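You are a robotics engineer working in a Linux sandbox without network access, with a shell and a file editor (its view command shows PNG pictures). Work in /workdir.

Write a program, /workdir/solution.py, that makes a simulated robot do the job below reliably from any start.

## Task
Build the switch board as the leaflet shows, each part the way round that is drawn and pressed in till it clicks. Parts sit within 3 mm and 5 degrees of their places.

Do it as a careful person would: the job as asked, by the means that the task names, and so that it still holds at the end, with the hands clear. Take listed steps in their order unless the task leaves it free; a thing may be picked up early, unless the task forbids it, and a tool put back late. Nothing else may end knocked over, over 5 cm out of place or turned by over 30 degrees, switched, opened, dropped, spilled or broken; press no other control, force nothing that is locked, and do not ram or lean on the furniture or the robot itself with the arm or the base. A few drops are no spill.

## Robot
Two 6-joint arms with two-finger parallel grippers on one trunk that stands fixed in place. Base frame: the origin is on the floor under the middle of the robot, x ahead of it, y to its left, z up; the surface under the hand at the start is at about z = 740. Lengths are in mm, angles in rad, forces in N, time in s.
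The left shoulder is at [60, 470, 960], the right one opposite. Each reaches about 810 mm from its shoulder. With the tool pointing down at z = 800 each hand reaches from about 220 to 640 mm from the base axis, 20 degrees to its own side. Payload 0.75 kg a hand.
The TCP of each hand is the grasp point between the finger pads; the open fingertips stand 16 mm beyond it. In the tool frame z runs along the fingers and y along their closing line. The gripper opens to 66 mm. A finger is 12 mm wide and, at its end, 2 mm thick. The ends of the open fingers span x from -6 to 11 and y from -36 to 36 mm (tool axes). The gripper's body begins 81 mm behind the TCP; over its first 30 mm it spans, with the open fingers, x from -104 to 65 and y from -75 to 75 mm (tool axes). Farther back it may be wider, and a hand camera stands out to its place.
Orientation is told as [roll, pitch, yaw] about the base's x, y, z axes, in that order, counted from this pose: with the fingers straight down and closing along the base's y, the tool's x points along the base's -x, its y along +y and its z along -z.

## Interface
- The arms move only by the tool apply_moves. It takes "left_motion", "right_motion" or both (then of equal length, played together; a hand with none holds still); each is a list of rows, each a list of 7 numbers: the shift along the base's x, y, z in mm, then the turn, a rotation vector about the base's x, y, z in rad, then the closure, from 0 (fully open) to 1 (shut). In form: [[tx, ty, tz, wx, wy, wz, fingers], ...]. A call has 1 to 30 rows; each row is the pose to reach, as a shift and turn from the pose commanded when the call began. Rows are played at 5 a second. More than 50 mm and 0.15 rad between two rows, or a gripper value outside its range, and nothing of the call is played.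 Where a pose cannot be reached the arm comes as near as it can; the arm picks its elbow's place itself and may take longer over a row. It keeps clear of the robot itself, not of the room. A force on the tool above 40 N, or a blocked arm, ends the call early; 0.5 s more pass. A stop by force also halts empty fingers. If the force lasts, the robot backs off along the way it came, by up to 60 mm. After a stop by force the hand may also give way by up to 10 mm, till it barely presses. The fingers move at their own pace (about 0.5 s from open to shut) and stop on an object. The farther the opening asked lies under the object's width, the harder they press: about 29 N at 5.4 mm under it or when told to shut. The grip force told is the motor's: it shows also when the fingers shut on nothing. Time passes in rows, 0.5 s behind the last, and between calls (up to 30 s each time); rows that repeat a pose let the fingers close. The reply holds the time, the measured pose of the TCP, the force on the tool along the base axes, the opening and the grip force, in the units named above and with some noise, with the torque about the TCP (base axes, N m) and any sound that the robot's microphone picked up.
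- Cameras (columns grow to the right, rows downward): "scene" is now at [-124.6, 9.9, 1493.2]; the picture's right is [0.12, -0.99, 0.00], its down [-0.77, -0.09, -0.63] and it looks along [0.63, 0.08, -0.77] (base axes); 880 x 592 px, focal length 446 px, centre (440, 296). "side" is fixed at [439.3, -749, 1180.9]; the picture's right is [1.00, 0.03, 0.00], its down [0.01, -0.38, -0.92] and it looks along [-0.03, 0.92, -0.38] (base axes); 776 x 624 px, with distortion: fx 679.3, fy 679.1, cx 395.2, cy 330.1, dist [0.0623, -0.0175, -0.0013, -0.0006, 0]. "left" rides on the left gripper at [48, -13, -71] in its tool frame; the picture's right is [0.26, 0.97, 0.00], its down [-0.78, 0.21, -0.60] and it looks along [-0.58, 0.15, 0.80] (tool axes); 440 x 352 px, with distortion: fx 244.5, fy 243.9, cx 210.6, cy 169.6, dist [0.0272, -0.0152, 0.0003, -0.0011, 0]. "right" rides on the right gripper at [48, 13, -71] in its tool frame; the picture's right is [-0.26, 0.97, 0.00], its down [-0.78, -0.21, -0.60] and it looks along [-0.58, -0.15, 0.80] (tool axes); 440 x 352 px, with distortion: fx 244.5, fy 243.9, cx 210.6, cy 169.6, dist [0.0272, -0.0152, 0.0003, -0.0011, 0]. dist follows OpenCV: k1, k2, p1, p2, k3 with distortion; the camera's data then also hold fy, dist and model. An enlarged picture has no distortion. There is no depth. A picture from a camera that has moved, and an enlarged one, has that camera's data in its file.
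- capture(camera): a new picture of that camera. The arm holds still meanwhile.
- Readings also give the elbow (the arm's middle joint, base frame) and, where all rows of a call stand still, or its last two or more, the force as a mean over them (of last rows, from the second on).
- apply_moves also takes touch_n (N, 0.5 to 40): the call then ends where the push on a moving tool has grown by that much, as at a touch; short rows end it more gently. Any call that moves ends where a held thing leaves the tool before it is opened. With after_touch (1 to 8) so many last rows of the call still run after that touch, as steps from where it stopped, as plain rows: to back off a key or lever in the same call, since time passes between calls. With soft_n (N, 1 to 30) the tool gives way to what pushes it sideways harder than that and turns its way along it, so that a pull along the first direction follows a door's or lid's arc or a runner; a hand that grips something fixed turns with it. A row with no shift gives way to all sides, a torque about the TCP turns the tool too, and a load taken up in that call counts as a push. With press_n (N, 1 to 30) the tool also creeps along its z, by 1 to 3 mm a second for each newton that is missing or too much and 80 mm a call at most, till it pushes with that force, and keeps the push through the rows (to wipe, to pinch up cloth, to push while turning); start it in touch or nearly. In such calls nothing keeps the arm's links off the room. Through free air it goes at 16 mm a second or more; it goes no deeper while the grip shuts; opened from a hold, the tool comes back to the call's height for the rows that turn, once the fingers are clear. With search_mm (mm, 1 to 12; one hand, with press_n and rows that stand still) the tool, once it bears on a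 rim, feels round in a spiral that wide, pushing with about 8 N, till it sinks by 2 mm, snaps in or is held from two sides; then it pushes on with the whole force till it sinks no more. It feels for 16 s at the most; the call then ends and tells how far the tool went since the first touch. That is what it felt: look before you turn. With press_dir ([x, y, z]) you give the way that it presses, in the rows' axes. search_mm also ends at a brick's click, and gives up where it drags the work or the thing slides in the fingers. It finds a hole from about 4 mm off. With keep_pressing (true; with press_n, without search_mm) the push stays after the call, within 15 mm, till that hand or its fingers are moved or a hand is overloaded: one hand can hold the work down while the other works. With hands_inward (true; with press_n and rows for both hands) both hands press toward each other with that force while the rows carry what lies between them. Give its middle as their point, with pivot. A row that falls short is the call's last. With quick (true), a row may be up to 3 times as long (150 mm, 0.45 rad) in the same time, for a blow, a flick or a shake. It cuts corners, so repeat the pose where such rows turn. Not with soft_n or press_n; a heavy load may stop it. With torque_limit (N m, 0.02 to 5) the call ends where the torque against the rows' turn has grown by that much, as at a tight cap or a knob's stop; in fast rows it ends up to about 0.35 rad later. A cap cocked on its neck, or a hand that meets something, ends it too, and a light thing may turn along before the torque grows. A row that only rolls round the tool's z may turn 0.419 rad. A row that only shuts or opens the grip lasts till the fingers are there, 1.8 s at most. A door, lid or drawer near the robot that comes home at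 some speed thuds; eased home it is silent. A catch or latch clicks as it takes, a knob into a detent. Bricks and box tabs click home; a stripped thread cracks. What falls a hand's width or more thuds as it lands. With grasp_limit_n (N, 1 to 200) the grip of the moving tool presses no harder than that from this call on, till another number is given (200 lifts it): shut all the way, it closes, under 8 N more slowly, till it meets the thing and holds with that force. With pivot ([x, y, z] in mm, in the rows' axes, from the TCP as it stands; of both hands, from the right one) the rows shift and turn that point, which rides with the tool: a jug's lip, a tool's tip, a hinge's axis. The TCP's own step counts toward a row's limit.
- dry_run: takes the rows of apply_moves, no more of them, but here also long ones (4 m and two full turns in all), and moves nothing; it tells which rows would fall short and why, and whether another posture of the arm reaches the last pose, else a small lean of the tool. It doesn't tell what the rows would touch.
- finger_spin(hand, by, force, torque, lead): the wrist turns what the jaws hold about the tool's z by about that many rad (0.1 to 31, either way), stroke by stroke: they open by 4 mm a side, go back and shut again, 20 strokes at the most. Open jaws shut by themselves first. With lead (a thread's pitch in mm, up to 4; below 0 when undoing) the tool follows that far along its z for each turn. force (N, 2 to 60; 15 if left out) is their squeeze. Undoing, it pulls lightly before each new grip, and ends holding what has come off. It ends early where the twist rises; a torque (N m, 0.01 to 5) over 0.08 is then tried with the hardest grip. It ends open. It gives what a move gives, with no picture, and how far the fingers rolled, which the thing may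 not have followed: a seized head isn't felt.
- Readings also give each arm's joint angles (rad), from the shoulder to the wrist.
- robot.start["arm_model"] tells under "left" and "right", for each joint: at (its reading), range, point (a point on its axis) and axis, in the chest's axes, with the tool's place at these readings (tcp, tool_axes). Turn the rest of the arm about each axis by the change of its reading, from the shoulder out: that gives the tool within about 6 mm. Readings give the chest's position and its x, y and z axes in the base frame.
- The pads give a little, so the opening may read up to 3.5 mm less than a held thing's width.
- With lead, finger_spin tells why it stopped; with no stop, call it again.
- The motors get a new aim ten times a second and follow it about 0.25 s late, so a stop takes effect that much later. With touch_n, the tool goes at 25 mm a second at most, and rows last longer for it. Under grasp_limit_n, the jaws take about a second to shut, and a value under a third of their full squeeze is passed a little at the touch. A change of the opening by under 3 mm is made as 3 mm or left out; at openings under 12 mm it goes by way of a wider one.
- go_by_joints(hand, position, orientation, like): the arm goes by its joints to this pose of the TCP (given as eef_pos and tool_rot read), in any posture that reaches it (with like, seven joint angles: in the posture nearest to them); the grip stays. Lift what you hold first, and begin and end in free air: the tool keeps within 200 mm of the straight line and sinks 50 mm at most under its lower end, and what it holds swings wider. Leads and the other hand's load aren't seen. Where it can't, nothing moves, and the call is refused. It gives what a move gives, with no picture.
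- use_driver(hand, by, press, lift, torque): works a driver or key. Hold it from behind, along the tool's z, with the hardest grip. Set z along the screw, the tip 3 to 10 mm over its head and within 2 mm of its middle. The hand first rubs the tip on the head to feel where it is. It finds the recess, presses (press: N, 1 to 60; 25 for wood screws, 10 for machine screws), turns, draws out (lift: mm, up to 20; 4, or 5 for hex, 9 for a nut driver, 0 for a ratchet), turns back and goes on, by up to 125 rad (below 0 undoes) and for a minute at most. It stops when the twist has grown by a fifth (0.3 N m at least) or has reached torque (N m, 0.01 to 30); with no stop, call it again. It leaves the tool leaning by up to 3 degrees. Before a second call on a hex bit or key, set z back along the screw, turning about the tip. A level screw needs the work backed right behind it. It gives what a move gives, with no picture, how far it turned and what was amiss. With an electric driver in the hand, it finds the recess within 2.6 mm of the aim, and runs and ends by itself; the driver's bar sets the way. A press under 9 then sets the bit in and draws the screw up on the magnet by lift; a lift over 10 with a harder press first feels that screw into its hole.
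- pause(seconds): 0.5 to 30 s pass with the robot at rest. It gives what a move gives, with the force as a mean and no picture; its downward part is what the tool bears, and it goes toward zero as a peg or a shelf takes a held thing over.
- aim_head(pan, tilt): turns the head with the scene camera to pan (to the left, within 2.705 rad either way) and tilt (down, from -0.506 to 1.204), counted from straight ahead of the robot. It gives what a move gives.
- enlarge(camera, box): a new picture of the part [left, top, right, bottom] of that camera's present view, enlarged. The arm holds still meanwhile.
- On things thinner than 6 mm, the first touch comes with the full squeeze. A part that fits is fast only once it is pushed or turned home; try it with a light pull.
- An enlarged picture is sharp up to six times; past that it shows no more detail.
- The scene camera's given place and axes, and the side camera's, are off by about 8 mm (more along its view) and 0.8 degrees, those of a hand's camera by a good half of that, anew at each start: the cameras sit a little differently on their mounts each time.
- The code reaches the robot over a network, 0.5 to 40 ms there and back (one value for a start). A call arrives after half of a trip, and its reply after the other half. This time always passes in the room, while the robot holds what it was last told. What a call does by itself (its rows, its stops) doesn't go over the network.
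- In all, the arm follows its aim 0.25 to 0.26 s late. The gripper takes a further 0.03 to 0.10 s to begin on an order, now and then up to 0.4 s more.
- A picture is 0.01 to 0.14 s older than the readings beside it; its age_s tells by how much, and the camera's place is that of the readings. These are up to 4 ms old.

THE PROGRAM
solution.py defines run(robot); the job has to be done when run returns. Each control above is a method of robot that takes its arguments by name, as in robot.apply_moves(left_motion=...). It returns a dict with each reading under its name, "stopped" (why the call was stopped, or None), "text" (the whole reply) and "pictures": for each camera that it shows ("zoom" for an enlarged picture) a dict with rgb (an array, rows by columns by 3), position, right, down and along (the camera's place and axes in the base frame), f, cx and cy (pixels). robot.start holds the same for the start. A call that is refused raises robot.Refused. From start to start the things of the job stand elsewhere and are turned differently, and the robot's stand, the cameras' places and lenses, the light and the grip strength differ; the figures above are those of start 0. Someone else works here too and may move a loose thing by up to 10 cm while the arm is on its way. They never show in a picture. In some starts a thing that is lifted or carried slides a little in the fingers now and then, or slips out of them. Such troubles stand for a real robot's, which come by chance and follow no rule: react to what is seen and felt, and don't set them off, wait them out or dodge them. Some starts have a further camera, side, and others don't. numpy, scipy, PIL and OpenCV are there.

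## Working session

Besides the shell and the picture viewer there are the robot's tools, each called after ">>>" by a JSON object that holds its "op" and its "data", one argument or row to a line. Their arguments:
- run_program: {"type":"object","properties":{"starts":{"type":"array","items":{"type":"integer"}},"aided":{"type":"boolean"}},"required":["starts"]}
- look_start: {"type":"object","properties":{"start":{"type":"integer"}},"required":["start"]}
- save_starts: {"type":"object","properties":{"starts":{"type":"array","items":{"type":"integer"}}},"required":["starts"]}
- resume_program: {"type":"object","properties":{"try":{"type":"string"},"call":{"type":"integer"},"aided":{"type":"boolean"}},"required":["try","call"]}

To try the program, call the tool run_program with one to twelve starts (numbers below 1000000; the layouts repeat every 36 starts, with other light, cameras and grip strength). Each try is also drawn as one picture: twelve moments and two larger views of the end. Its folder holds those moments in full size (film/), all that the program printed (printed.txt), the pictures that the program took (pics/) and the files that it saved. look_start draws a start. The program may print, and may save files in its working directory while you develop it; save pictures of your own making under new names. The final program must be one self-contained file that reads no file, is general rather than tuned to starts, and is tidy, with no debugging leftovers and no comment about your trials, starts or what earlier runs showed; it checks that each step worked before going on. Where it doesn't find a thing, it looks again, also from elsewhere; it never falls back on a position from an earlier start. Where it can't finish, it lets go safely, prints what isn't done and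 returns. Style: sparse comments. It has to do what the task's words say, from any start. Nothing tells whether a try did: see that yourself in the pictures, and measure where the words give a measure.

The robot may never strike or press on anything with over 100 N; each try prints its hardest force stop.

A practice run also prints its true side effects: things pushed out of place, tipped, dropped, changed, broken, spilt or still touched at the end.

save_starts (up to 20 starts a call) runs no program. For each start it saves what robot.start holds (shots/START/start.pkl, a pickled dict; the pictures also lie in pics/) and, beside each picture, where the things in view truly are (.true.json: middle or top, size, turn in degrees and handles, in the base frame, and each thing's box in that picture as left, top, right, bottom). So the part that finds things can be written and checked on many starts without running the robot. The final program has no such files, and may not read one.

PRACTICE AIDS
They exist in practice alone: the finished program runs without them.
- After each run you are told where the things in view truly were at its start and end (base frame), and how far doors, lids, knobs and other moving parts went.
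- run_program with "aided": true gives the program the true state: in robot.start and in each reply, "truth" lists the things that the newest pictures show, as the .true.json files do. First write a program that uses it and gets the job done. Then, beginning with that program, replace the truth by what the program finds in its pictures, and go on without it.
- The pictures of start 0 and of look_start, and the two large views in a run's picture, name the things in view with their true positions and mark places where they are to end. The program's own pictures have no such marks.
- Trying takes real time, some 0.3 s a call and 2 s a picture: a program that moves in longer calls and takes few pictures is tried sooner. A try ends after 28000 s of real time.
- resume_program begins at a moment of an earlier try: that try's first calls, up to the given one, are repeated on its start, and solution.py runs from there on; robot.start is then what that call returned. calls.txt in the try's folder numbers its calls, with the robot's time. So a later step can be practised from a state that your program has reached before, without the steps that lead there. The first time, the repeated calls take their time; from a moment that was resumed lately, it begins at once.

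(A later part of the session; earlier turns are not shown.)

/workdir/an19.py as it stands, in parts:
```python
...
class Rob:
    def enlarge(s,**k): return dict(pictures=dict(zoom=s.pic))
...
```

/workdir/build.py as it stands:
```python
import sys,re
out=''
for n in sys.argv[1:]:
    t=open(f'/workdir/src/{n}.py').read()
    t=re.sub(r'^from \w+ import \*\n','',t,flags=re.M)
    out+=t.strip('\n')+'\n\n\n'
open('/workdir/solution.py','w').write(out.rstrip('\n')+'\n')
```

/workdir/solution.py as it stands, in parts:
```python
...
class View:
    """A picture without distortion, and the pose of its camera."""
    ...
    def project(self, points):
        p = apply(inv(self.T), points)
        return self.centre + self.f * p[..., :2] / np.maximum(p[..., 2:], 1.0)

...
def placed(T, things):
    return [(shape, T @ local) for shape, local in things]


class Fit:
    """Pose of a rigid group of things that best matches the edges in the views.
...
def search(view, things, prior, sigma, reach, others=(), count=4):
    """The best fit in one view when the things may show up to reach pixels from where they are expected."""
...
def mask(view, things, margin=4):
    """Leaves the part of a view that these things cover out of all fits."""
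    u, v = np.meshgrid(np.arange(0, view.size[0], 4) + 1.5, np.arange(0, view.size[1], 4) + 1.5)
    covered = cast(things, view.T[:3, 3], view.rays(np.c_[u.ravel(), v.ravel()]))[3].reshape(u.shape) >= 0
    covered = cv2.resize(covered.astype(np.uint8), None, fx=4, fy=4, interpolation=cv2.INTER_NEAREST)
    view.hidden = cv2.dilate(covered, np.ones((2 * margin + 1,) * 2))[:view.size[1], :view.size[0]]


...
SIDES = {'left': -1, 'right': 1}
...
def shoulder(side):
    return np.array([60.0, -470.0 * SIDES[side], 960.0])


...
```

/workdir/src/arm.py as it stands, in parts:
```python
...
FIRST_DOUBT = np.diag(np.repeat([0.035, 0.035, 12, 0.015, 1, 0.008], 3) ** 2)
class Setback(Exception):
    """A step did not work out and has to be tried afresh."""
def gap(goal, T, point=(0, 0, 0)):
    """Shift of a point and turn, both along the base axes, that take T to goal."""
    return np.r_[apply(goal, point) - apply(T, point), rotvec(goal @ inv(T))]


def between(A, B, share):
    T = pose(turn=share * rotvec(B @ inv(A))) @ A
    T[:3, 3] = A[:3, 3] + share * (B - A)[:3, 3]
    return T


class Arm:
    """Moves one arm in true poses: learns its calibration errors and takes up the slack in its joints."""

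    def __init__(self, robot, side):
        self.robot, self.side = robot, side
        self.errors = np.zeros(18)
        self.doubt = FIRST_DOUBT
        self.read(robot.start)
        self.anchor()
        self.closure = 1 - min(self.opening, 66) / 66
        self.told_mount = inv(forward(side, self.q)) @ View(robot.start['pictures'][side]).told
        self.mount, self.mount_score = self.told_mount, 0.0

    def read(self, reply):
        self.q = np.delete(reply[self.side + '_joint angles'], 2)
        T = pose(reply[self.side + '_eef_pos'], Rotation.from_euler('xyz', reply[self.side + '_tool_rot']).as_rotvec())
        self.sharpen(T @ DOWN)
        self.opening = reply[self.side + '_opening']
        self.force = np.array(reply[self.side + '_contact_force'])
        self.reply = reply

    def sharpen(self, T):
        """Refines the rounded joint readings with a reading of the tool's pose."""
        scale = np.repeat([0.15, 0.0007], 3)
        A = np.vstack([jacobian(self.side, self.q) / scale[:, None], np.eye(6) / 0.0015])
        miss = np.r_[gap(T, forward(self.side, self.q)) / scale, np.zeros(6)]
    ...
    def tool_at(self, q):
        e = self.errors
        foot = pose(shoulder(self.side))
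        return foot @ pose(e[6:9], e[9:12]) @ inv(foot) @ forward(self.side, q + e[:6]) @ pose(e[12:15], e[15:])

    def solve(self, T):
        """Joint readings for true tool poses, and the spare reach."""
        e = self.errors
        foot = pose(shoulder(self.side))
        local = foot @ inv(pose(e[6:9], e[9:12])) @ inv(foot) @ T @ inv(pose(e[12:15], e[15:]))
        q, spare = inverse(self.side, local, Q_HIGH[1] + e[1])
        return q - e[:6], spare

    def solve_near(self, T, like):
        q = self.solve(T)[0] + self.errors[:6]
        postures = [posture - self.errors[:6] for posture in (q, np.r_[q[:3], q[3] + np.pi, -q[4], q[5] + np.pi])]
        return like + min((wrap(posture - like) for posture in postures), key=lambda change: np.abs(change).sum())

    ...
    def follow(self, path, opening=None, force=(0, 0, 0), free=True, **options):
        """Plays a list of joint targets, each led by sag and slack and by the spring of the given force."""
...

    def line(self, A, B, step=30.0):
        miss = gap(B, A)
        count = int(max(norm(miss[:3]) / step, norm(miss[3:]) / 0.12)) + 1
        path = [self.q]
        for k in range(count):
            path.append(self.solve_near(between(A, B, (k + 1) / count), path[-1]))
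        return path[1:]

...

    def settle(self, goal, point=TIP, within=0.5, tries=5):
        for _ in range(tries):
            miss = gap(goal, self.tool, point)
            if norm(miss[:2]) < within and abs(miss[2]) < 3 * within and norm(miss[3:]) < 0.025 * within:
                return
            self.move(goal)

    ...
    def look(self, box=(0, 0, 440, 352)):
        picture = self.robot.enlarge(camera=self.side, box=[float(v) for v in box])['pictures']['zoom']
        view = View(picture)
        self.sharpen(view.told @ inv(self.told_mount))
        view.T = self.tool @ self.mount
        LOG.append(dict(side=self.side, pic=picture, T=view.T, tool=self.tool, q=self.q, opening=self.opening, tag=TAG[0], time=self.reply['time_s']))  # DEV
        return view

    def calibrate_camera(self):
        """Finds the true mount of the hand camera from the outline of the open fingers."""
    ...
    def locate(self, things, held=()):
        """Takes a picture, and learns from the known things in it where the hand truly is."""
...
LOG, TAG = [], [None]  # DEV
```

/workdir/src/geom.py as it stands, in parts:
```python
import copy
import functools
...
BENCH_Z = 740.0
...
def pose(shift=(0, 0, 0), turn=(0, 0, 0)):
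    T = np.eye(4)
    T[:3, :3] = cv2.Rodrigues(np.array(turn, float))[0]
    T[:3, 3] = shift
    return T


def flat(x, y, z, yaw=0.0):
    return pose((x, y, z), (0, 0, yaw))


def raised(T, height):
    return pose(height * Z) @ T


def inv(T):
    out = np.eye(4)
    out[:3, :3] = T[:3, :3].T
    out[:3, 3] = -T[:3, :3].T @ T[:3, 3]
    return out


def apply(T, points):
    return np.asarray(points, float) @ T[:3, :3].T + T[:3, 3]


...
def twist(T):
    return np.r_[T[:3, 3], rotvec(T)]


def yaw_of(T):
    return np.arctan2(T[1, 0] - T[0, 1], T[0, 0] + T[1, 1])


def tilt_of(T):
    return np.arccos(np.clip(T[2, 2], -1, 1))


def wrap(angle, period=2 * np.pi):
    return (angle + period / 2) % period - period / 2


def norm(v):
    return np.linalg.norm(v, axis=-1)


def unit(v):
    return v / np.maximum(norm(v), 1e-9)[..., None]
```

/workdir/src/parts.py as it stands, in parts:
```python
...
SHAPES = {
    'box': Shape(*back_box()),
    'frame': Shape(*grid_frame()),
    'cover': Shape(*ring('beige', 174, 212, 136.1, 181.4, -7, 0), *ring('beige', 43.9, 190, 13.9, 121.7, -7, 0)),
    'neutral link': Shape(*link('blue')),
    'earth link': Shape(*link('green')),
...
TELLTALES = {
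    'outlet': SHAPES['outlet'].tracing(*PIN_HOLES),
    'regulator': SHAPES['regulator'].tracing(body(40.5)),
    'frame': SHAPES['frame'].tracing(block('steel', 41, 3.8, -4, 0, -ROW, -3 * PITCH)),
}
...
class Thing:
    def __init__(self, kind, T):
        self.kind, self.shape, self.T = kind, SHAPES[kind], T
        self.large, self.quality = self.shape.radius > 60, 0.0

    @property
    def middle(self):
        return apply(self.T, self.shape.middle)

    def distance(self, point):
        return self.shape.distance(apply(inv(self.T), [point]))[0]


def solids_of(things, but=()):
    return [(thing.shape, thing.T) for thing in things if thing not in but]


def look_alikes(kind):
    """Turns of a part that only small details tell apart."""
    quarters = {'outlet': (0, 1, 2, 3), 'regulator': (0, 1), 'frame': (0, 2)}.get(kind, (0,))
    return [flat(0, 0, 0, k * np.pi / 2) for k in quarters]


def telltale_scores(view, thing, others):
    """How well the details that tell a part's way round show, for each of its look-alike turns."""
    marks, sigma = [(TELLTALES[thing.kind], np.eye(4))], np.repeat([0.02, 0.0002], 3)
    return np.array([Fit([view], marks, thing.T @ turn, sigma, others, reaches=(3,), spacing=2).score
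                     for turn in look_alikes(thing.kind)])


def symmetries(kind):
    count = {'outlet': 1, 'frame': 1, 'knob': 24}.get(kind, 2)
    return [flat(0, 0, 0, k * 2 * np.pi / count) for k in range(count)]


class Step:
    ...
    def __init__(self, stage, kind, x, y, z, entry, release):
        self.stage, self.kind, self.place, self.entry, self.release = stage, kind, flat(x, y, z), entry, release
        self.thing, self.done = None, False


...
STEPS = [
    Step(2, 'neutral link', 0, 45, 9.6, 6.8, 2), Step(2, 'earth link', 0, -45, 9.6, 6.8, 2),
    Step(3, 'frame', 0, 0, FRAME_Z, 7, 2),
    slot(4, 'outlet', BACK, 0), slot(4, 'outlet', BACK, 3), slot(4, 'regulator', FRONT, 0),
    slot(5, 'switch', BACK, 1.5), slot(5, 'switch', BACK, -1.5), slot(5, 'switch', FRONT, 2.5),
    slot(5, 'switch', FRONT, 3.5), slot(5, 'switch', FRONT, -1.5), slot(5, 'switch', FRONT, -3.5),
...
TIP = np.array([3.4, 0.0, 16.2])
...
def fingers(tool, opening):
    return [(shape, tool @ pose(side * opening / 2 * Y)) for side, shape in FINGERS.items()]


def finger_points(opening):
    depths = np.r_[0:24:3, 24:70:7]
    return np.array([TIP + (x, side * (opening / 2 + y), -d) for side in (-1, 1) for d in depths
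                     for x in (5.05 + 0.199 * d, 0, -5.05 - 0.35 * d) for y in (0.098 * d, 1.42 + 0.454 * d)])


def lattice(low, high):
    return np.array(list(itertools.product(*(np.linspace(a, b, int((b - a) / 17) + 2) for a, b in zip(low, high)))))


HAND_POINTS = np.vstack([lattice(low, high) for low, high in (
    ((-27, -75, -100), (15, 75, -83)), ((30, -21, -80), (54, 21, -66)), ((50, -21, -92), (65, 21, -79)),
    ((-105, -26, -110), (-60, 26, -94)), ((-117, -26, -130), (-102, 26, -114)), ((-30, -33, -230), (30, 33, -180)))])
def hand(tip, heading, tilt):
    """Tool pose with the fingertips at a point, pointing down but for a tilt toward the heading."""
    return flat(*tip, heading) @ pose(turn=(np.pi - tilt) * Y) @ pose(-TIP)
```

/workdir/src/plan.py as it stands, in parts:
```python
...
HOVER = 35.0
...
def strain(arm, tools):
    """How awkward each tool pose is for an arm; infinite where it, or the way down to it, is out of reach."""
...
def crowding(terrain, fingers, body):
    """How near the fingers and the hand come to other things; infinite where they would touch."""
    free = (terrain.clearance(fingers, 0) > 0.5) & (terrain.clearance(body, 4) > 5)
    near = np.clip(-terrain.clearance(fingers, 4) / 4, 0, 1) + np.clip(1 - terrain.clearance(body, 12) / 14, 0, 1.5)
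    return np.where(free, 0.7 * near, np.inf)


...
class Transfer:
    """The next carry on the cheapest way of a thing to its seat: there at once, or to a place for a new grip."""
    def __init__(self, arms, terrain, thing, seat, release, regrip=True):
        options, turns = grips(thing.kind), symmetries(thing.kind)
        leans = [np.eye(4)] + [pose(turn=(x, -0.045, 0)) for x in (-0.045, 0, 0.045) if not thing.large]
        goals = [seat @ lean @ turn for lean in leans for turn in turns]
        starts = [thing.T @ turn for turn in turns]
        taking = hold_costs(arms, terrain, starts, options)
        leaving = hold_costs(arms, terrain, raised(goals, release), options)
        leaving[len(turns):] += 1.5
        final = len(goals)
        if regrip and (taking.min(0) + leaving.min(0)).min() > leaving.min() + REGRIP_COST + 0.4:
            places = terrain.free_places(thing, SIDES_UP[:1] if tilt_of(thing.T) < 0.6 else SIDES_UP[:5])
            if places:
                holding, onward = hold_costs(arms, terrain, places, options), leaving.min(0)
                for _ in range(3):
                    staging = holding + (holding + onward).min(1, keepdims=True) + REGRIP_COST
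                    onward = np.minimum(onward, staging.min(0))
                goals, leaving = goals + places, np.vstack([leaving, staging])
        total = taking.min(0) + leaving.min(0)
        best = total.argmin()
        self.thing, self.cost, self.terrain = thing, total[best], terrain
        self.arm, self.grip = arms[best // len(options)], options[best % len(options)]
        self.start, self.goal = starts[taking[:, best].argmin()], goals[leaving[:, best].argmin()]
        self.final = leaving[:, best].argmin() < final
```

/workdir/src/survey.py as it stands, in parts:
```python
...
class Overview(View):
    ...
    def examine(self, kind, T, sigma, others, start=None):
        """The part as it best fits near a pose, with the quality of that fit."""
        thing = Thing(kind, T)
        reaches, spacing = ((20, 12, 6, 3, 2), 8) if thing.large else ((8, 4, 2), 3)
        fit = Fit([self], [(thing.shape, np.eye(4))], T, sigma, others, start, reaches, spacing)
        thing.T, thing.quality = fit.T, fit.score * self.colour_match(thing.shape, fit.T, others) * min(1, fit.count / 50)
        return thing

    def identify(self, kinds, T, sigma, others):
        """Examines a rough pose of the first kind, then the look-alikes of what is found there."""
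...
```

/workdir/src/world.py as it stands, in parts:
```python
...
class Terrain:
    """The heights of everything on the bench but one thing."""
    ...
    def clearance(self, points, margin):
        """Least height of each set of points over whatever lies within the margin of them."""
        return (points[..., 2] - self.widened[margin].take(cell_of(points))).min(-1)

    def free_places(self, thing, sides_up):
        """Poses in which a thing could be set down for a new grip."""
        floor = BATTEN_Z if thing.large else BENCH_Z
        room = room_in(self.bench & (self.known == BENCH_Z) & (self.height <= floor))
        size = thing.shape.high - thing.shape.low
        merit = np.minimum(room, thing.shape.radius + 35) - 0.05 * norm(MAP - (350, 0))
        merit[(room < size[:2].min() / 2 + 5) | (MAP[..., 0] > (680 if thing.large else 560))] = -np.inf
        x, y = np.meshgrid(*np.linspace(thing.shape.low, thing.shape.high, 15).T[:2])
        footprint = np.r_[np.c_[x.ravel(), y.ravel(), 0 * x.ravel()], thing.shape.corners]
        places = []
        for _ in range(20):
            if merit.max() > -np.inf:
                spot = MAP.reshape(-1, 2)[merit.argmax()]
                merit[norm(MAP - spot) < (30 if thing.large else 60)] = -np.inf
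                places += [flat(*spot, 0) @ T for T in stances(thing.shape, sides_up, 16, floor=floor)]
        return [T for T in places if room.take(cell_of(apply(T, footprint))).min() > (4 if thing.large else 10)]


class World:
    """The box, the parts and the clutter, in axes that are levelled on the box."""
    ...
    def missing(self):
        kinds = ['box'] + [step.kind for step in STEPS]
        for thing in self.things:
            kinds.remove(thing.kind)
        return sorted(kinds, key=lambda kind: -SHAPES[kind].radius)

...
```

```bash
cd /workdir && python3 - <<'EOF'
t=open('src/parts.py').read()
old=t[t.index('def telltale_scores'):t.index('def symmetries')]
t=t.replace(old,'''def telltale_score(view, kind, T, others):
    """How well the details show that tell a part's way round."""
    marks = [(TELLTALES[kind], np.eye(4))]
    return Fit([view], marks, T, np.repeat([0.02, 0.0002], 3), others, reaches=(3,), spacing=2).score


''')
t=t.replace("self.thing, self.done = None, False","self.thing = None")
open('src/parts.py','w').write(t)
t=open('src/survey.py').read()
t=t.replace('''min(1, fit.count / 50)
''','''min(1, fit.count / 50)
        if kind in TELLTALES and thing.quality > 0.1:
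            thing.quality *= 0.87 + 0.2 * telltale_score(self, kind, fit.T, others)
''')
open('src/survey.py','w').write(t)
t=open('src/geom.py').read()
t=t.replace('import copy','import collections\nimport copy')
open('src/geom.py','w').write(t)
t=open('src/arm.py').read()
t=t.replace('''    def __init__(self, robot, side):
        self.robot, self.side = robot, side
''','''    def __init__(self, robot, side, heard):
        self.robot, self.side, self.heard = robot, side, heard
''')
t=t.replace('''        self.reply = reply
''','''        self.reply = reply
        for line in reply['text'].splitlines():
            if line.startswith('heard'):
                self.heard.update({sound: line.count(sound) for sound in ('snap', 'pop')})
                print('   ', line)  # DEV
''')
old=t[t.index('    def line(self'):t.index('    def settle(self')]
t=t.replace(old,'''    def line(self, start, goal, step=30.0):
        """Joint targets on the straight way from the given joint angles to a tool pose."""
        A = self.tool_at(start)
        miss = gap(goal, A)
        count = int(max(norm(miss[:3]) / step, norm(miss[3:]) / 0.12)) + 1
        path = [start]
        for k in range(count):
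            path.append(self.solve_near(between(A, goal, (k + 1) / count), path[-1]))
        return path[1:]

    def move(self, goal, step=30.0, **options):
        self.follow(self.line(self.q, goal, step), **options)

    def lift(self, height, step=8.0):
        self.move(raised(self.tool, height), step)

    def within_reach(self, goal, pivot):
        """Leans a tool pose about a point by as little as brings it within reach."""
        about, axis = pose(pivot), np.cross(unit((pivot - shoulder(self.side)) * (1, 1, 0)), Z)
        for angle in np.arange(0, 0.13, 0.01):
            leaning = about @ pose(turn=angle * axis) @ inv(about) @ goal
            if self.solve(leaning)[1] > 2.5:
                return leaning
        raise Setback('the place is out of reach with this grip')

''')
t=t.replace("LOG.append(dict(side=self.side, pic=picture, T=view.T,","LOG.append(dict(side=self.side, pic=1, T=view.T,")
open('src/arm.py','w').write(t)
EOF
cat >> src/plan.py <<'EOF'


def pressing_poses(kind):
    """Tool poses in a part's axes that push on it evenly, each with its opening."""
    top = {'frame': 11.7, 'cover': 0, 'regulator': 28.3, 'switch': 28.9, 'bell push': 31.5}.get(kind, SHAPES[kind].high[2])
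    for heading, tilt in itertools.product(np.arange(24) * np.pi / 12, np.radians([-55, -48, -40, -30, -15, 0, 15, 30, 40, 48, 55])):
        along_x, along_y = abs(np.sin(heading)) + 1e-6, abs(np.cos(heading)) + 1e-6
        spread = {'regulator': 11, 'fuse base': min(17.5 / along_x, 8 / along_y), 'cover': 14.5 / along_x}.get(kind, 0)
        if spread < 30:
            tip = apply(flat(0, 0, top + 5 * abs(np.sin(tilt)), heading), 5 * np.cos(tilt) * np.sign(tilt) * X)
            yield hand(tip, heading, tilt), max(2 * spread - 1.4, 0), tilt ** 2 + 0.1 * tilt + 0.3 * (0 < spread < 11)


def plan_press(arms, terrain, thing, avoid):
    """The arm, the tool pose in the part's axes and the opening that suit best to press a part home."""
    tools, openings, costs = map(np.array, zip(*pressing_poses(thing.kind)))
    placed_tools = thing.T @ tools
    tips = np.array([apply(raised(T, 1), finger_points(opening)) for T, opening in zip(placed_tools, openings)])
    costs += crowding(terrain, tips, np.array([apply(T, HAND_POINTS) for T in placed_tools]))
    for T in avoid:
        costs += 1.5 * np.exp(-np.square(tools - T)[:, :3, :3].sum((1, 2)) / 0.3)
    totals = np.array([costs + strain(arm, placed_tools) + 3 * np.exp(-np.maximum(spare, 0) / 15)
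                       + 0.1 * np.abs(q - arm.q).max(1) + 0.6 * arm.parked
                       for arm in arms for q, spare in [arm.solve(placed_tools)]])
    if np.isinf(totals.min()):
        raise Setback(f'no hand can press the {thing.kind}')
    which, best = divmod(totals.argmin(), len(tools))
    return arms[which], tools[best], openings[best]


def route(arm, terrain, goal, points):
    """Joint targets that lift the hand, take it across at the lowest safe level and lower it to the goal."""
    for level in range(790, 1090, 20):
        start, end = (raised(T, max(0, level - apply(T, TIP)[2])) for T in (arm.tool, goal))
        rise, over = arm.line(arm.q, start), arm.solve(end)[0]
        across = np.linspace(rise[-1], over, int(np.abs((over - rise[-1]) * (2, 2, 1.5, 1, 1, 1)).max() / 0.13) + 2)
        tips = np.array([apply(arm.tool_at(q), TIP) for q in across])
        dip = np.maximum(np.linspace(*tips[[0, -1], 2], len(tips)) - tips[:, 2], 0)
        across[:, 1] -= dip / norm(tips[:, :2] - shoulder(arm.side)[:2])
        room = terrain.clearance(np.array([apply(arm.tool_at(q), points) for q in across]), 12)
        if room.min() > 12:
            corners = [[q] * 2 * (apply(T, TIP)[2] < level - 5) for q, T in ((rise[-1], arm.tool), (over, goal))]
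            return rise + corners[0] + list(across[1:]) + corners[1] + arm.line(over, goal, 22)
    raise Setback('there is no free way for the hand')
EOF
cat > src/job.py <<'EOF'
from plan import *


# ---------------------------------------------------------------- the job

ON_BENCH = (4, 4, 0.8, 0.01, 0.01, 0.12)
ANYHOW = (2.5, 2.5, 4, 0.08, 0.08, 0.06)


class Job:
    def __init__(self, robot):
        self.robot, self.world, self.heard = robot, World(), collections.Counter()
        self.arms = [Arm(robot, side, self.heard) for side in SIDES]
        self.steps = [copy.copy(step) for step in STEPS]
        self.carry = None

    def seat(self, step):
        return self.world.things[0].T @ step.place

    def others(self, thing=None):
        return solids_of(self.world.things, [thing])

    # ------------------------------------------------------------ getting about

    def travel(self, arm, goal, opening=None):
        points = [finger_points(arm.opening), finger_points(opening or 0), HAND_POINTS]
        thing = self.carry and self.carry.thing
        if thing:
            points.append(apply(self.carry.held, lattice(thing.shape.low - 3 * Z, thing.shape.high)))
        arm.parked = False
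        arm.follow(route(arm, Terrain(self.world, thing), goal, np.vstack(points)), opening)

    def park(self, but=None):
        for arm in self.arms:
            if arm is not but and not arm.parked:
                aside = hand((280, -600 * SIDES[arm.side], 1030), 0, 0)
                self.travel(arm, aside) if self.world.things else arm.follow([arm.solve(aside)[0]])
                arm.parked = True

    def approach(self, arm, goal, opening):
        self.park(arm)
        self.travel(arm, goal, opening)
        return arm.locate(self.others())

    def calibrate(self, arm):
        inward, y = SIDES[arm.side], self.world.things[0].T[1, 3] / 2
        spots = (((380, y - 180 * inward, 900), 0, 0), ((420, y - 30 * inward, 880), inward, 0.4),
                 ((480, y - 150 * inward, 880), -2.4 * inward, -0.5))
        for spot in spots:
            self.park(arm)
            self.travel(arm, hand(*spot), 66)
            if arm.mount_score < 0.45:
                arm.calibrate_camera()
            arm.locate(self.others())

    # ------------------------------------------------------------ looking

    def survey(self):
        TAG[0] = 'survey'  # DEV
        self.park()
        self.robot.aim_head(pan=0, tilt=0.9)
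        view, tiles = View(self.robot.capture(camera='scene')['pictures']['scene']), []
        for spot in itertools.product((380, 630), (-540, -180, 180, 540), [BENCH_Z + 10]):
            half = 235 * view.f / apply(inv(view.T), spot)[2] * view.size / view.size[0]
            middle = np.clip(view.project(spot), half, view.size - half)
            box = [float(v) for v in np.r_[middle - half, middle + half]]
            tiles.append(View(self.robot.enlarge(camera='scene', box=box)['pictures']['zoom']))
            LOG.append(dict(pic=1, tag='tile'))  # DEV
        self.world.survey(tiles)
        note('world', self, correction=self.world.correction)  # DEV
        print('survey: missing', self.world.missing(), 'box', self.world.things[0].T[:2, 3].round())  # DEV

    def refit(self, view, thing, sigma):
        """Corrects the pose of a thing from a hand's picture."""
        fit = search(view, [(thing.shape, np.eye(4))], thing.T, sigma, 16, self.others(thing))
        print(' fit', thing.kind, round(fit.score, 2), fit.count, deg(twist(inv(thing.T) @ fit.T)))  # DEV
        note('refit', self, kind=thing.kind, prior=thing.T, T=fit.T, score=fit.score)  # DEV
        if fit.score < 0.3:
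            raise Setback(f'the {thing.kind} is not where it was')
        thing.T = fit.T

    def check_way_round(self, arm, view, thing, sigma):
        """Looks closely at a part that has look-alike turns, and tells whether it lies as was thought."""
        corners = view.project(apply(thing.T, thing.shape.corners))
        half = np.clip((np.ptp(corners, axis=0) / view.size).max() * 0.6, 0.1, 0.5) * view.size
        middle = np.clip((corners.min(0) + corners.max(0)) / 2, half, view.size - half)
        view, others = arm.look(np.r_[middle - half, middle + half]), self.others(thing)
        fits = [Fit([view], [(thing.shape, np.eye(4))], thing.T @ turn, sigma, others) for turn in look_alikes(thing.kind)]
        scores = [fit.score + telltale_score(view, thing.kind, fit.T, others) for fit in fits]
        print(' way round', np.round(scores, 2).tolist())  # DEV
        scores[0] += 0.05
        thing.T = fits[np.argmax(scores)].T
        return np.argmax(scores) == 0

    def fit_held(self, view):
        """Corrects the pose of the carried part in the hand."""
        carry, arm = self.carry, self.carry.arm
        tips = arm.tool @ pose(TIP)
        part = [(carry.thing.shape, pose(-TIP) @ carry.held)]
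        others = self.others(carry.thing) + fingers(arm.tool, arm.opening)
        sigma = (2, 0.5, 1.5, 0.03, 0.08, 0.03)
        fit = search(view, part, tips, sigma, 12, others, 2)
        if fit.score < 0.8 * carry.score:
            wider = [search(view, part, tips @ pose(turn=pitch * Y), 2 * np.array(sigma), 30, others)
                     for pitch in (-0.4, -0.2, 0, 0.2, 0.4)]
            fit = max(wider + [fit], key=lambda f: f.score + 0.05 * (f is fit))
        print('  held', round(fit.score, 2), fit.count, deg(twist(inv(tips) @ fit.T)), 'open', arm.opening)  # DEV
        note('held', self, kind=carry.thing.kind, prior=arm.tool @ carry.held, T=fit.T @ part[0][1], score=fit.score)  # DEV
        if fit.score < 0.25:
            raise Setback(f'the {carry.thing.kind} does not show in the hand')
        carry.held, carry.score = inv(arm.tool) @ fit.T @ part[0][1], fit.score

    def fit_board(self, view, seat):
        """The seat as a hand's picture shows it."""
        carry = self.carry
        held = [(carry.thing.shape, carry.arm.tool @ carry.held)]
        board = placed(inv(seat), solids_of(self.world.fitted))
        fit = search(view, board, seat, np.repeat([1.2, 0.006], 3), 8, held, 2)
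        print('  board', round(fit.score, 2), fit.count, deg(twist(inv(seat) @ fit.T)))  # DEV
        note('board', self, prior=seat, T=fit.T, score=fit.score)  # DEV
        return fit.T

    # ------------------------------------------------------------ handling

    def pick(self, carry):
        TAG[0] = 'pick'  # DEV
        arm, thing, grip = carry.arm, carry.thing, carry.grip
        before, turn = thing.middle, inv(thing.T) @ carry.start
        view = self.approach(arm, raised(carry.start @ grip.tool, HOVER), grip.opening)
        sigma = (3, 3, 3, 0.02, 0.02, 0.03) if thing.large else ON_BENCH if thing.upright else ANYHOW
        self.refit(view, thing, sigma)
        if thing.kind in TELLTALES and not thing.large and not self.check_way_round(arm, view, thing, sigma):
            return False
        if norm(thing.middle - before) > 5:
            return False
        carry.start = thing.T @ turn
        goal = carry.start @ grip.tool
        goal = arm.within_reach(goal, apply(goal, TIP))
        arm.move(raised(goal, 14), 8)
        arm.settle(raised(goal, 13), within=1.5)
        arm.move(raised(goal, 1), 6)
        arm.settle(goal, within=0.8)
        miss = gap(goal, arm.tool, TIP)
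        print(' at grip', deg(miss))  # DEV
        if norm(miss[:3]) > 4:
            raise Setback(f'the fingers did not get round the {thing.kind}')
        arm.grip(0, grasp_limit_n=grip.squeeze)
        print(' opening', arm.opening, 'of', round(grip.width, 1))  # DEV
        if abs(arm.opening + 1 - grip.width) > 3.5:
            arm.grip(max(grip.opening, arm.opening + 6))
            raise Setback(f'the fingers missed the {thing.kind}')
        offset = twist(inv(arm.tool) @ carry.start @ grip.tool) * (1, 0, 1, 0, 1, 0)
        carry.held, carry.score, self.carry = pose(offset[:3], offset[3:]) @ inv(grip.tool), 0.6, carry
        arm.lift(25)
        return True

    def bring(self, place):
        """Takes the carried part to a pose in free air and measures it there."""
        carry, arm = self.carry, self.carry.arm
        self.travel(arm, place @ inv(carry.held))
        self.fit_held(arm.locate(self.others(carry.thing), [(carry.thing.shape, arm.tool @ carry.held)]))

    def holding_at(self, place):
        return self.carry.arm.within_reach(place @ inv(self.carry.held), place[:3, 3])

    def let_go(self):
        carry, arm, self.carry = self.carry, self.carry.arm, None
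        carry.thing.T = arm.tool @ carry.held
        arm.grip(carry.grip.opening)
        arm.lift(HOVER)

    def set_down(self, place):
        TAG[0] = 'set'  # DEV
        carry, arm = self.carry, self.carry.arm
        self.bring(raised(place, HOVER))
        arm.move(self.holding_at(raised(place, 5)), 10)
        arm.move(self.holding_at(raised(place, -1.5)), 3, free=False)
        print(' set down', deg(gap(place, arm.tool @ carry.held)))  # DEV
        self.let_go()
        carry.thing.T = place

    def lowest_hold(self, step, seat):
        """The height over the seat down to which the hand has room."""
        carry = self.carry
        tool = seat @ inv(carry.held)
        tips = np.vstack([finger_points(opening) for opening in (carry.grip.width, carry.grip.opening)])
        return max(1.5, 1 - carry.terrain.clearance(apply(tool, tips), 0),
                   4 - carry.terrain.clearance(apply(tool, HAND_POINTS), 4))

    def insert(self, step):
        TAG[0] = 'insert'  # DEV
        carry, arm = self.carry, self.carry.arm
        seat = carry.goal
        self.bring(raised(seat, step.entry + 22))
        seat = carry.goal
        for offset in SEARCH_PATTERN:
            low = self.lowest_hold(step, carry.goal)
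            if low > step.entry - 2.5:
                raise Setback(f'the {step.kind} has shifted too far in the fingers')
            arm.move(self.holding_at(raised(seat, step.entry + 8)), 6)
            view = arm.look()
            self.fit_held(view)
            seat = self.fit_board(view, carry.goal)
            ahead = unit(view.T[:3, 2] * (1, 1, 0))
            target = pose(offset[0] * ahead + offset[1] * np.cross(Z, ahead)) @ seat
            self.line_up(target, step.entry + 3)
            arm.move(self.holding_at(raised(target, max(low, step.entry - 9) - 1)), 2.5, free=False)
            for force in (2, 4, 6):
                print('  down', offset, deg(twist(inv(seat) @ arm.tool @ carry.held)), 'low', round(low, 1))  # DEV
                if (inv(seat) @ arm.tool @ carry.held)[2, 3] < max(low + 1, step.entry - 5):
                    break
                arm.move(self.holding_at(raised(target, step.entry - 4)), force=-force * Z, free=False)
            view = arm.look()
            self.fit_held(view)
            there = inv(self.fit_board(view, seat)) @ arm.tool @ carry.held
            print('  there', deg(twist(there)))  # DEV
            if there[2, 3] < step.entry - 2.5 and norm(there[:2, 3]) < 2.5:
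                if there[2, 3] > low + 3:
                    arm.move(raised(arm.tool, low + 1 - there[2, 3]), 3, free=False)
                self.let_go()
                carry.thing.T = raised(carry.goal, 2)
                return
            arm.lift(14, 5)
        raise Setback(f'the {step.kind} does not go in')

    def line_up(self, target, height):
        carry, arm = self.carry, self.carry.arm
        for attempt in range(6):
            arm.move(self.holding_at(raised(target, height - 0.3 * attempt)), 4)
            miss = twist(inv(target) @ arm.tool @ carry.held)
            print('   line', deg(miss))  # DEV
            if norm(miss[:2]) + 0.6 * carry.thing.shape.radius * abs(miss[5]) < 0.55 + 0.1 * attempt:
                return

    def press(self, thing, tried):
        """Pushes a part with the fingertips, harder and harder, and tells whether it clicked."""
        TAG[0] = 'press'  # DEV
        arm, tool, opening = plan_press(self.arms, Terrain(self.world, thing), thing, tried)
        tried.append(tool)
        goal = thing.T @ tool
        print(' press', arm.side, 'tilt', round(np.degrees(np.arccos(-tool[2, 2]))), 'spare', round(float(arm.solve(goal)[1])))  # DEV
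        self.approach(arm, raised(goal, 22), opening)
        arm.move(raised(goal, 6), 6)
        arm.settle(raised(goal, 4), within=1.0)
        arm.move(goal, 3, free=False)
        clicks = self.heard['snap']
        for force in (4, 8, 12, 15, 18, 20, 22, 24):
            if self.heard['snap'] > clicks or norm(gap(goal, arm.tool, TIP)[:2]) > 7:
                break
            sunk = gap(arm.tool, goal, TIP)[2]
            arm.follow([arm.solve_near(raised(goal, sunk - 1), arm.q)], force=-force * Z, free=False)
            print('  push', force, deg(gap(arm.tool, goal, TIP)), arm.force)  # DEV
        arm.follow([arm.q], free=False)
        arm.lift(25)
        return self.heard['snap'] > clicks

    # ------------------------------------------------------------ the steps

    def standing_in(self, step):
        """The loose part that stands in the place of a step, if any."""
        for thing in self.world.loose:
            there = inv(self.seat(step)) @ thing.T
            turned = wrap(yaw_of(there), 2 * np.pi / len(symmetries(step.kind)))
            if (thing.kind == step.kind and norm(there[:2, 3]) < 3.5 and there[2, 3] < step.entry - 1.5
                    and tilt_of(there) < 0.2 and abs(turned) < 0.2):
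                return thing

    def choose(self, step):
        def carry_of(thing, regrip):
            return Transfer(self.arms, Terrain(self.world, thing), thing, self.seat(step), step.release, regrip)

        things = [thing for thing in self.world.loose if thing.kind == step.kind]
        if not things:
            raise Setback(f'no {step.kind} is in sight')
        for thing in sorted(things, key=lambda thing: carry_of(thing, False).cost):
            carry = carry_of(thing, True)
            if np.isfinite(carry.cost):
                print('CARRY', step.kind, describe(carry), 't', self.arms[0].reply['time_s'])  # DEV
                return carry
        raise Setback(f'no grip takes the {step.kind} to its place')

    def advance(self, step, tried):
        """Does the next thing that a step needs."""
        thing = self.standing_in(step)
        if thing:
            if self.press(thing, tried):
                step.thing, thing.T = thing, self.seat(step)
                self.world.fitted.append(thing)
            return
        carry = self.choose(step)
        if self.pick(carry):
            self.insert(step) if carry.final else self.set_down(carry.goal)
            self.refit(carry.arm.locate(self.others(carry.thing)), carry.thing, ANYHOW)

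    def recover(self):
        """Gets the hand free and looks over the bench again."""
        carry = self.carry
        if carry and carry.arm.opening > carry.grip.width - 5:
            try:
                carry.arm.lift(20)
                self.set_down(carry.start)
            except Setback as setback:
                print(setback)
        if self.carry:
            self.let_go()
        self.survey()

    def build(self):
        self.survey()
        for arm in self.arms:
            self.calibrate(arm)
        for step in self.steps:
            tried = []
            print('STEP', step.kind, step.place[:2, 3])  # DEV
            for _ in range(6):
                try:
                    self.advance(step, tried)
                except Setback as setback:
                    print('SETBACK', setback)
                    if 'no grip' in str(setback): break  # DEV
                    self.recover()
                if step.thing:
                    break
            if not step.thing and step.kind == 'frame': return  # DEV


def deg(g): return np.r_[g[:3], np.degrees(g[3:])].round(1)  # DEV
def note(what, job, **k): LOG.append(dict(note=what, things=[(t.kind, t.T, t in job.world.fitted) for t in job.world.things if not (job.carry and job.carry.thing is t)], **k))  # DEV
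def describe(t): return f"{t.arm.side} cost {t.cost:.2f} w {t.grip.width:.0f} tilt {np.degrees(np.arccos(-t.grip.tool[2,2]))*np.sign(-t.grip.tool[2,0]+1e-9):.0f} tip {apply(t.grip.tool,TIP).round()} spare {t.arm.solve(t.start@t.grip.tool)[1]:.0f},{t.arm.solve(t.goal@t.grip.tool)[1]:.0f} {'FINAL' if t.final else 'stage '+str(t.goal[:2,3].round())}"  # DEV


def run(robot):
    np.set_printoptions(precision=1, suppress=True, linewidth=200)  # DEV
    job = Job(robot)
    try:
        job.build()
        job.park()
    except Exception:  # DEV
        import traceback; print(traceback.format_exc())  # DEV
    import pickle; pickle.dump(LOG, open('log.pkl', 'wb'))  # DEV
    print(' ' * 1500)  # DEV
    print('not done:', [step.kind for step in job.steps if not step.thing])
EOF
python3 - <<'EOF'
t=open('/workdir/src/job.py').read()
t=t.replace('''ANYHOW = (2.5, 2.5, 4, 0.08, 0.08, 0.06)
''','''ANYHOW = (2.5, 2.5, 4, 0.08, 0.08, 0.06)
SEARCH_PATTERN = [(0, 0), (0, 0), (1.2, 0), (-1.2, 0), (0, 1.2), (0, -1.2), (2.2, 0), (-2.2, 0)]
''')
open('/workdir/src/job.py','w').write(t)
t=open('/workdir/src/arm.py').read()
t=t.replace('''        self.errors = np.zeros(18)
        self.doubt = FIRST_DOUBT
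''','''        self.errors, self.doubt, self.parked = np.zeros(18), FIRST_DOUBT, False
''')
t=t.replace('''        view.T = self.tool @ self.mount
        LOG''','''        view.T = self.tool @ self.mount
        mask(view, fingers(self.tool, self.opening), 2)
        LOG''')
open('/workdir/src/arm.py','w').write(t)
t=open('/workdir/src/parts.py').read()
t=t.replace('''    def distance(self, point):
        return self.shape''','''    @property
    def upright(self):
        """Whether it stands on the bench the way up that it sits in the board."""
        return tilt_of(self.T) < 0.1 and self.T[2, 3] < BENCH_Z + 3

    def distance(self, point):
        return self.shape''')
open('/workdir/src/parts.py','w').write(t)
t=open('/workdir/src/plan.py').read()
t=t.replace('''        final = len(goals)
''','''        goals, final = goals[:len(turns)] * len(leans), len(goals)
''')
open('/workdir/src/plan.py','w').write(t)
EOF
echo 'python3 build.py geom track parts kin arm survey world plan job' > mk.sh; sh mk.sh; python3 -c "import solution"; wc solution.py
```

```text
 1635  9889 81033 solution.py
```

>>> {"op": "run_program", "data": {
  "starts": [0,1,7]
}}

```text
start 0: the program ran to its end; ended at 10 s after 12 calls; force stops 0; side effects: none; picture: runs/013_start0/film.png
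truly, at the start (base frame, mm): neutral link middle [389.0, 20.0, 751.0], turned -92.0 degrees; earth link middle [412.0, 95.0, 751.0], turned -82.0 degrees; grid frame middle [589.0, 385.0, 758.0], turned 176.0 degrees; three-pin outlet middle [436.0, 563.0, 754.0], turned 136.0 degrees; three-pin outlet middle [349.0, -67.0, 754.0], turned 42.0 degrees; fan regulator middle [351.0, 433.0, 759.0], turned 107.0 degrees; light switch middle [507.0, 570.0, 756.0], turned 126.0 degrees; light switch middle [344.0, 191.0, 756.0], turned 39.0 degrees; light switch middle [343.0, 4.0, 756.0], turned -168.0 degrees; light switch middle [448.0, -13.0, 756.0], turned -108.0 degrees; light switch middle [381.0, -232.0, 756.0], turned 132.0 degrees; light switch middle [372.0, -182.0, 756.0], turned -92.0 degrees; fuse base middle [363.0, 83.0, 754.0], turned -177.0 degrees; neon indicator middle [420.0, 221.0, 754.0], turned -11.0 degrees; bell push middle [454.0, -89.0, 756.0], turned 132.0 degrees; aerial outlet middle [430.0, 427.0, 757.0], turned -34.0 degrees
truly, at the end (base frame, mm): neutral link middle [389.0, 20.0, 751.0], turned -92.0 degrees; earth link middle [412.0, 95.0, 751.0], turned -82.0 degrees; grid frame middle [589.0, 385.0, 758.0], turned 176.0 degrees; three-pin outlet middle [436.0, 563.0, 754.0], turned 136.0 degrees; three-pin outlet middle [349.0, -67.0, 754.0], turned 42.0 degrees; fan regulator middle [351.0, 433.0, 759.0], turned 107.0 degrees; light switch middle [507.0, 570.0, 756.0], turned 126.0 degrees; light switch middle [344.0, 191.0, 756.0], turned 39.0 degrees; light switch middle [343.0, 4.0, 756.0], turned -168.0 degrees; light switch middle [448.0, -13.0, 756.0], turned -108.0 degrees; light switch middle [381.0, -232.0, 756.0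], turned 132.0 degrees; light switch middle [372.0, -182.0, 756.0], turned -92.0 degrees; fuse base middle [363.0, 83.0, 754.0], turned -177.0 degrees; neon indicator middle [420.0, 221.0, 754.0], turned -11.0 degrees; bell push middle [454.0, -89.0, 756.0], turned 132.0 degrees; aerial outlet middle [430.0, 427.0, 757.0], turned -34.0 degrees
st):
  File "solution.py", line 1629, in run
    job.build()
    ~~~~~~~~~^^
  File "solution.py", line 1604, in build
    self.calibrate(arm)
    ~~~~~~~~~~~~~~^^^^^
  File "solution.py", line 1344, in calibrate
    self.travel(arm, hand(*spot), 66)
    ~~~~~~~~~~~^^^^^^^^^^^^^^^^^^^^^^
  File "solution.py", line 1324, in travel
    arm.follow(route(arm, Terrain(self.world, thing), goal, np.vstack(points)), opening)
               ~~~~~^^^^^^^^^^^^^^^^^^^^^^^^^^^^^^^^^^^^^^^^^^^^^^^^^^^^^^^^^^
  File "solution.py", line 1291, in route
    corners = [[q] * 2 * (apply(T, TIP)[2] < level - 5) for q, T in ((rise[-1], arm.tool), (over, goal))]
               ~~~~~~~~^~~~~~~~~~~~~~~~~~~~~~~~~~~~~~~~
TypeError: can't multiply sequence by non-int of type 'numpy.bool'

                                                                                                                                                                                                                                                                                                                                                                                                                                                                                                                                                                                                                                                                                                                                                                                                                                                                                                                                                                                                                                                                                                                                                                                                                                                                                                                                 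                                                                                                                                                                                                                           
not done: ['neutral link', 'earth link', 'frame', 'outlet', 'outlet', 'regulator', 'switch', 'switch', 'switch', 'switch', 'switch', 'switch', 'fuse base', 'neon', 'aerial outlet', 'bell push', 'fuse carrier', 'knob', 'cover']

start 1: the program ran to its end; ended at 10 s after 12 calls; force stops 0; side effects: none; picture: runs/013_start1/film.png
truly, at the start (base frame, mm): neutral link middle [327.0, -180.0, 751.0], turned -64.0 degrees; earth link middle [287.0, 117.0, 751.0], turned -91.0 degrees; grid frame middle [585.0, 486.0, 758.0], turned -152.0 degrees; three-pin outlet middle [319.0, 44.0, 754.0], turned 99.0 degrees; three-pin outlet middle [375.0, 242.0, 754.0], turned 21.0 degrees; fan regulator middle [333.0, 623.0, 759.0], turned -19.0 degrees; light switch middle [271.0, 539.0, 756.0], turned -2.0 degrees; light switch middle [599.0, 285.0, 756.0], turned 20.0 degrees; light switch middle [298.0, 412.0, 756.0], turned 28.0 degrees; light switch middle [302.0, 242.0, 756.0], turned 109.0 degrees; light switch middle [398.0, -126.0, 756.0], turned 95.0 degrees; light switch middle [343.0, -259.0, 756.0], turned -141.0 degrees; fuse base middle [354.0, 161.0, 754.0], turned 150.0 degrees; neon indicator middle [338.0, 511.0, 754.0], turned 49.0 degrees; bell push middle [320.0, -86.0, 756.0], turned 172.0 degrees; aerial outlet middle [368.0, 365.0, 757.0], turned -5.0 degrees
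truly, at the end (base frame, mm): neutral link middle [327.0, -180.0, 751.0], turned -64.0 degrees; earth link middle [287.0, 117.0, 751.0], turned -91.0 degrees; grid frame middle [585.0, 486.0, 758.0], turned -152.0 degrees; three-pin outlet middle [319.0, 44.0, 754.0], turned 99.0 degrees; three-pin outlet middle [375.0, 242.0, 754.0], turned 21.0 degrees; fan regulator middle [333.0, 623.0, 759.0], turned -19.0 degrees; light switch middle [271.0, 539.0, 756.0], turned -2.0 degrees; light switch middle [599.0, 285.0, 756.0], turned 20.0 degrees; light switch middle [298.0, 412.0, 756.0], turned 28.0 degrees; light switch middle [302.0, 242.0, 756.0], turned 109.0 degrees; light switch middle [398.0, -126.0, 756.0], turned 95.0 degrees; light switch middle [343.0, -259.0, 756.0], turned -141.0 degrees; fuse base middle [354.0, 161.0, 754.0], turned 150.0 degrees; neon indicator middle [338.0, 511.0, 754.0], turned 49.0 degrees; bell push middle [320.0, -86.0, 756.0], turned 172.0 degrees; aerial outlet middle [368.0, 365.0, 757.0], turned -5.0 degrees
st):
  File "solution.py", line 1629, in run
    job.build()
    ~~~~~~~~~^^
  File "solution.py", line 1604, in build
    self.calibrate(arm)
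    ~~~~~~~~~~~~~~^^^^^
  File "solution.py", line 1344, in calibrate
    self.travel(arm, hand(*spot), 66)
    ~~~~~~~~~~~^^^^^^^^^^^^^^^^^^^^^^
  File "solution.py", line 1324, in travel
    arm.follow(route(arm, Terrain(self.world, thing), goal, np.vstack(points)), opening)
               ~~~~~^^^^^^^^^^^^^^^^^^^^^^^^^^^^^^^^^^^^^^^^^^^^^^^^^^^^^^^^^^
  File "solution.py", line 1291, in route
    corners = [[q] * 2 * (apply(T, TIP)[2] < level - 5) for q, T in ((rise[-1], arm.tool), (over, goal))]
               ~~~~~~~~^~~~~~~~~~~~~~~~~~~~~~~~~~~~~~~~
TypeError: can't multiply sequence by non-int of type 'numpy.bool'

                                                                                                                                                                                                                                                                                                                                                                                                                                                                                                                                                                                                                                                                                                                                                                                                                                                                                                                                                                                                                                                                                                                                                                                                                                                                                                                                                                                                                                                                                                                                                            
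not done: ['neutral link', 'earth link', 'frame', 'outlet', 'outlet', 'regulator', 'switch', 'switch', 'switch', 'switch', 'switch', 'switch', 'fuse base', 'neon', 'aerial outlet', 'bell push', 'fuse carrier', 'knob', 'cover']

start 7: the program ran to its end; ended at 9 s after 12 calls; force stops 0; side effects: none; picture: runs/013_start7/film.png
truly, at the start (base frame, mm): neutral link middle [326.0, -371.0, 751.0], turned -24.0 degrees; earth link middle [285.0, -119.0, 751.0], turned 116.0 degrees; grid frame middle [565.0, 44.0, 758.0], turned -85.0 degrees; three-pin outlet middle [371.0, -193.0, 754.0], turned -118.0 degrees; three-pin outlet middle [295.0, -440.0, 754.0], turned -88.0 degrees; fan regulator middle [327.0, 50.0, 759.0], turned 110.0 degrees; light switch middle [400.0, 29.0, 756.0], turned 16.0 degrees; light switch middle [338.0, -599.0, 756.0], turned 165.0 degrees; light switch middle [281.0, 230.0, 756.0], turned 18.0 degrees; light switch middle [313.0, -262.0, 756.0], turned 58.0 degrees; light switch middle [397.0, -654.0, 756.0], turned 98.0 degrees; light switch middle [297.0, -510.0, 756.0], turned -9.0 degrees; fuse base middle [667.0, -302.0, 754.0], turned 21.0 degrees; neon indicator middle [399.0, 97.0, 754.0], turned -168.0 degrees; bell push middle [383.0, -424.0, 756.0], turned -83.0 degrees; aerial outlet middle [394.0, -87.0, 757.0], turned 124.0 degrees
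truly, at the end (base frame, mm): neutral link middle [326.0, -371.0, 751.0], turned -24.0 degrees; earth link middle [285.0, -119.0, 751.0], turned 116.0 degrees; grid frame middle [565.0, 44.0, 758.0], turned -85.0 degrees; three-pin outlet middle [371.0, -193.0, 754.0], turned -118.0 degrees; three-pin outlet middle [295.0, -440.0, 754.0], turned -88.0 degrees; fan regulator middle [327.0, 50.0, 759.0], turned 110.0 degrees; light switch middle [400.0, 29.0, 756.0], turned 16.0 degrees; light switch middle [338.0, -599.0, 756.0], turned 165.0 degrees; light switch middle [281.0, 230.0, 756.0], turned 18.0 degrees; light switch middle [313.0, -262.0, 756.0], turned 58.0 degrees; light switch middle [397.0, -654.0, 756.0], turned 98.0 degrees; light switch middle [297.0, -510.0, 756.0], turned -9.0 degrees; fuse base middle [667.0, -302.0, 754.0], turned 21.0 degrees; neon indicator middle [399.0, 97.0, 754.0], turned -168.0 degrees; bell push middle [383.0, -424.0, 756.0], turned -83.0 degrees; aerial outlet middle [394.0, -87.0, 757.0], turned 124.0 degrees
st):
  File "solution.py", line 1629, in run
    job.build()
    ~~~~~~~~~^^
  File "solution.py", line 1604, in build
    self.calibrate(arm)
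    ~~~~~~~~~~~~~~^^^^^
  File "solution.py", line 1344, in calibrate
    self.travel(arm, hand(*spot), 66)
    ~~~~~~~~~~~^^^^^^^^^^^^^^^^^^^^^^
  File "solution.py", line 1324, in travel
    arm.follow(route(arm, Terrain(self.world, thing), goal, np.vstack(points)), opening)
               ~~~~~^^^^^^^^^^^^^^^^^^^^^^^^^^^^^^^^^^^^^^^^^^^^^^^^^^^^^^^^^^
  File "solution.py", line 1291, in route
    corners = [[q] * 2 * (apply(T, TIP)[2] < level - 5) for q, T in ((rise[-1], arm.tool), (over, goal))]
               ~~~~~~~~^~~~~~~~~~~~~~~~~~~~~~~~~~~~~~~~
TypeError: can't multiply sequence by non-int of type 'numpy.bool'

                                                                                                                                                                                                                                                                                                                                                                                                                                                                                                                                                                                                                                                                                                                                                                                                                                                                                                                                                                                                                                                                                                                                                                                                                                                                                                                                                                                                                                                                                                                                                            
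not done: ['neutral link', 'earth link', 'frame', 'outlet', 'outlet', 'regulator', 'switch', 'switch', 'switch', 'switch', 'switch', 'switch', 'fuse base', 'neon', 'aerial outlet', 'bell push', 'fuse carrier', 'knob', 'cover']
```

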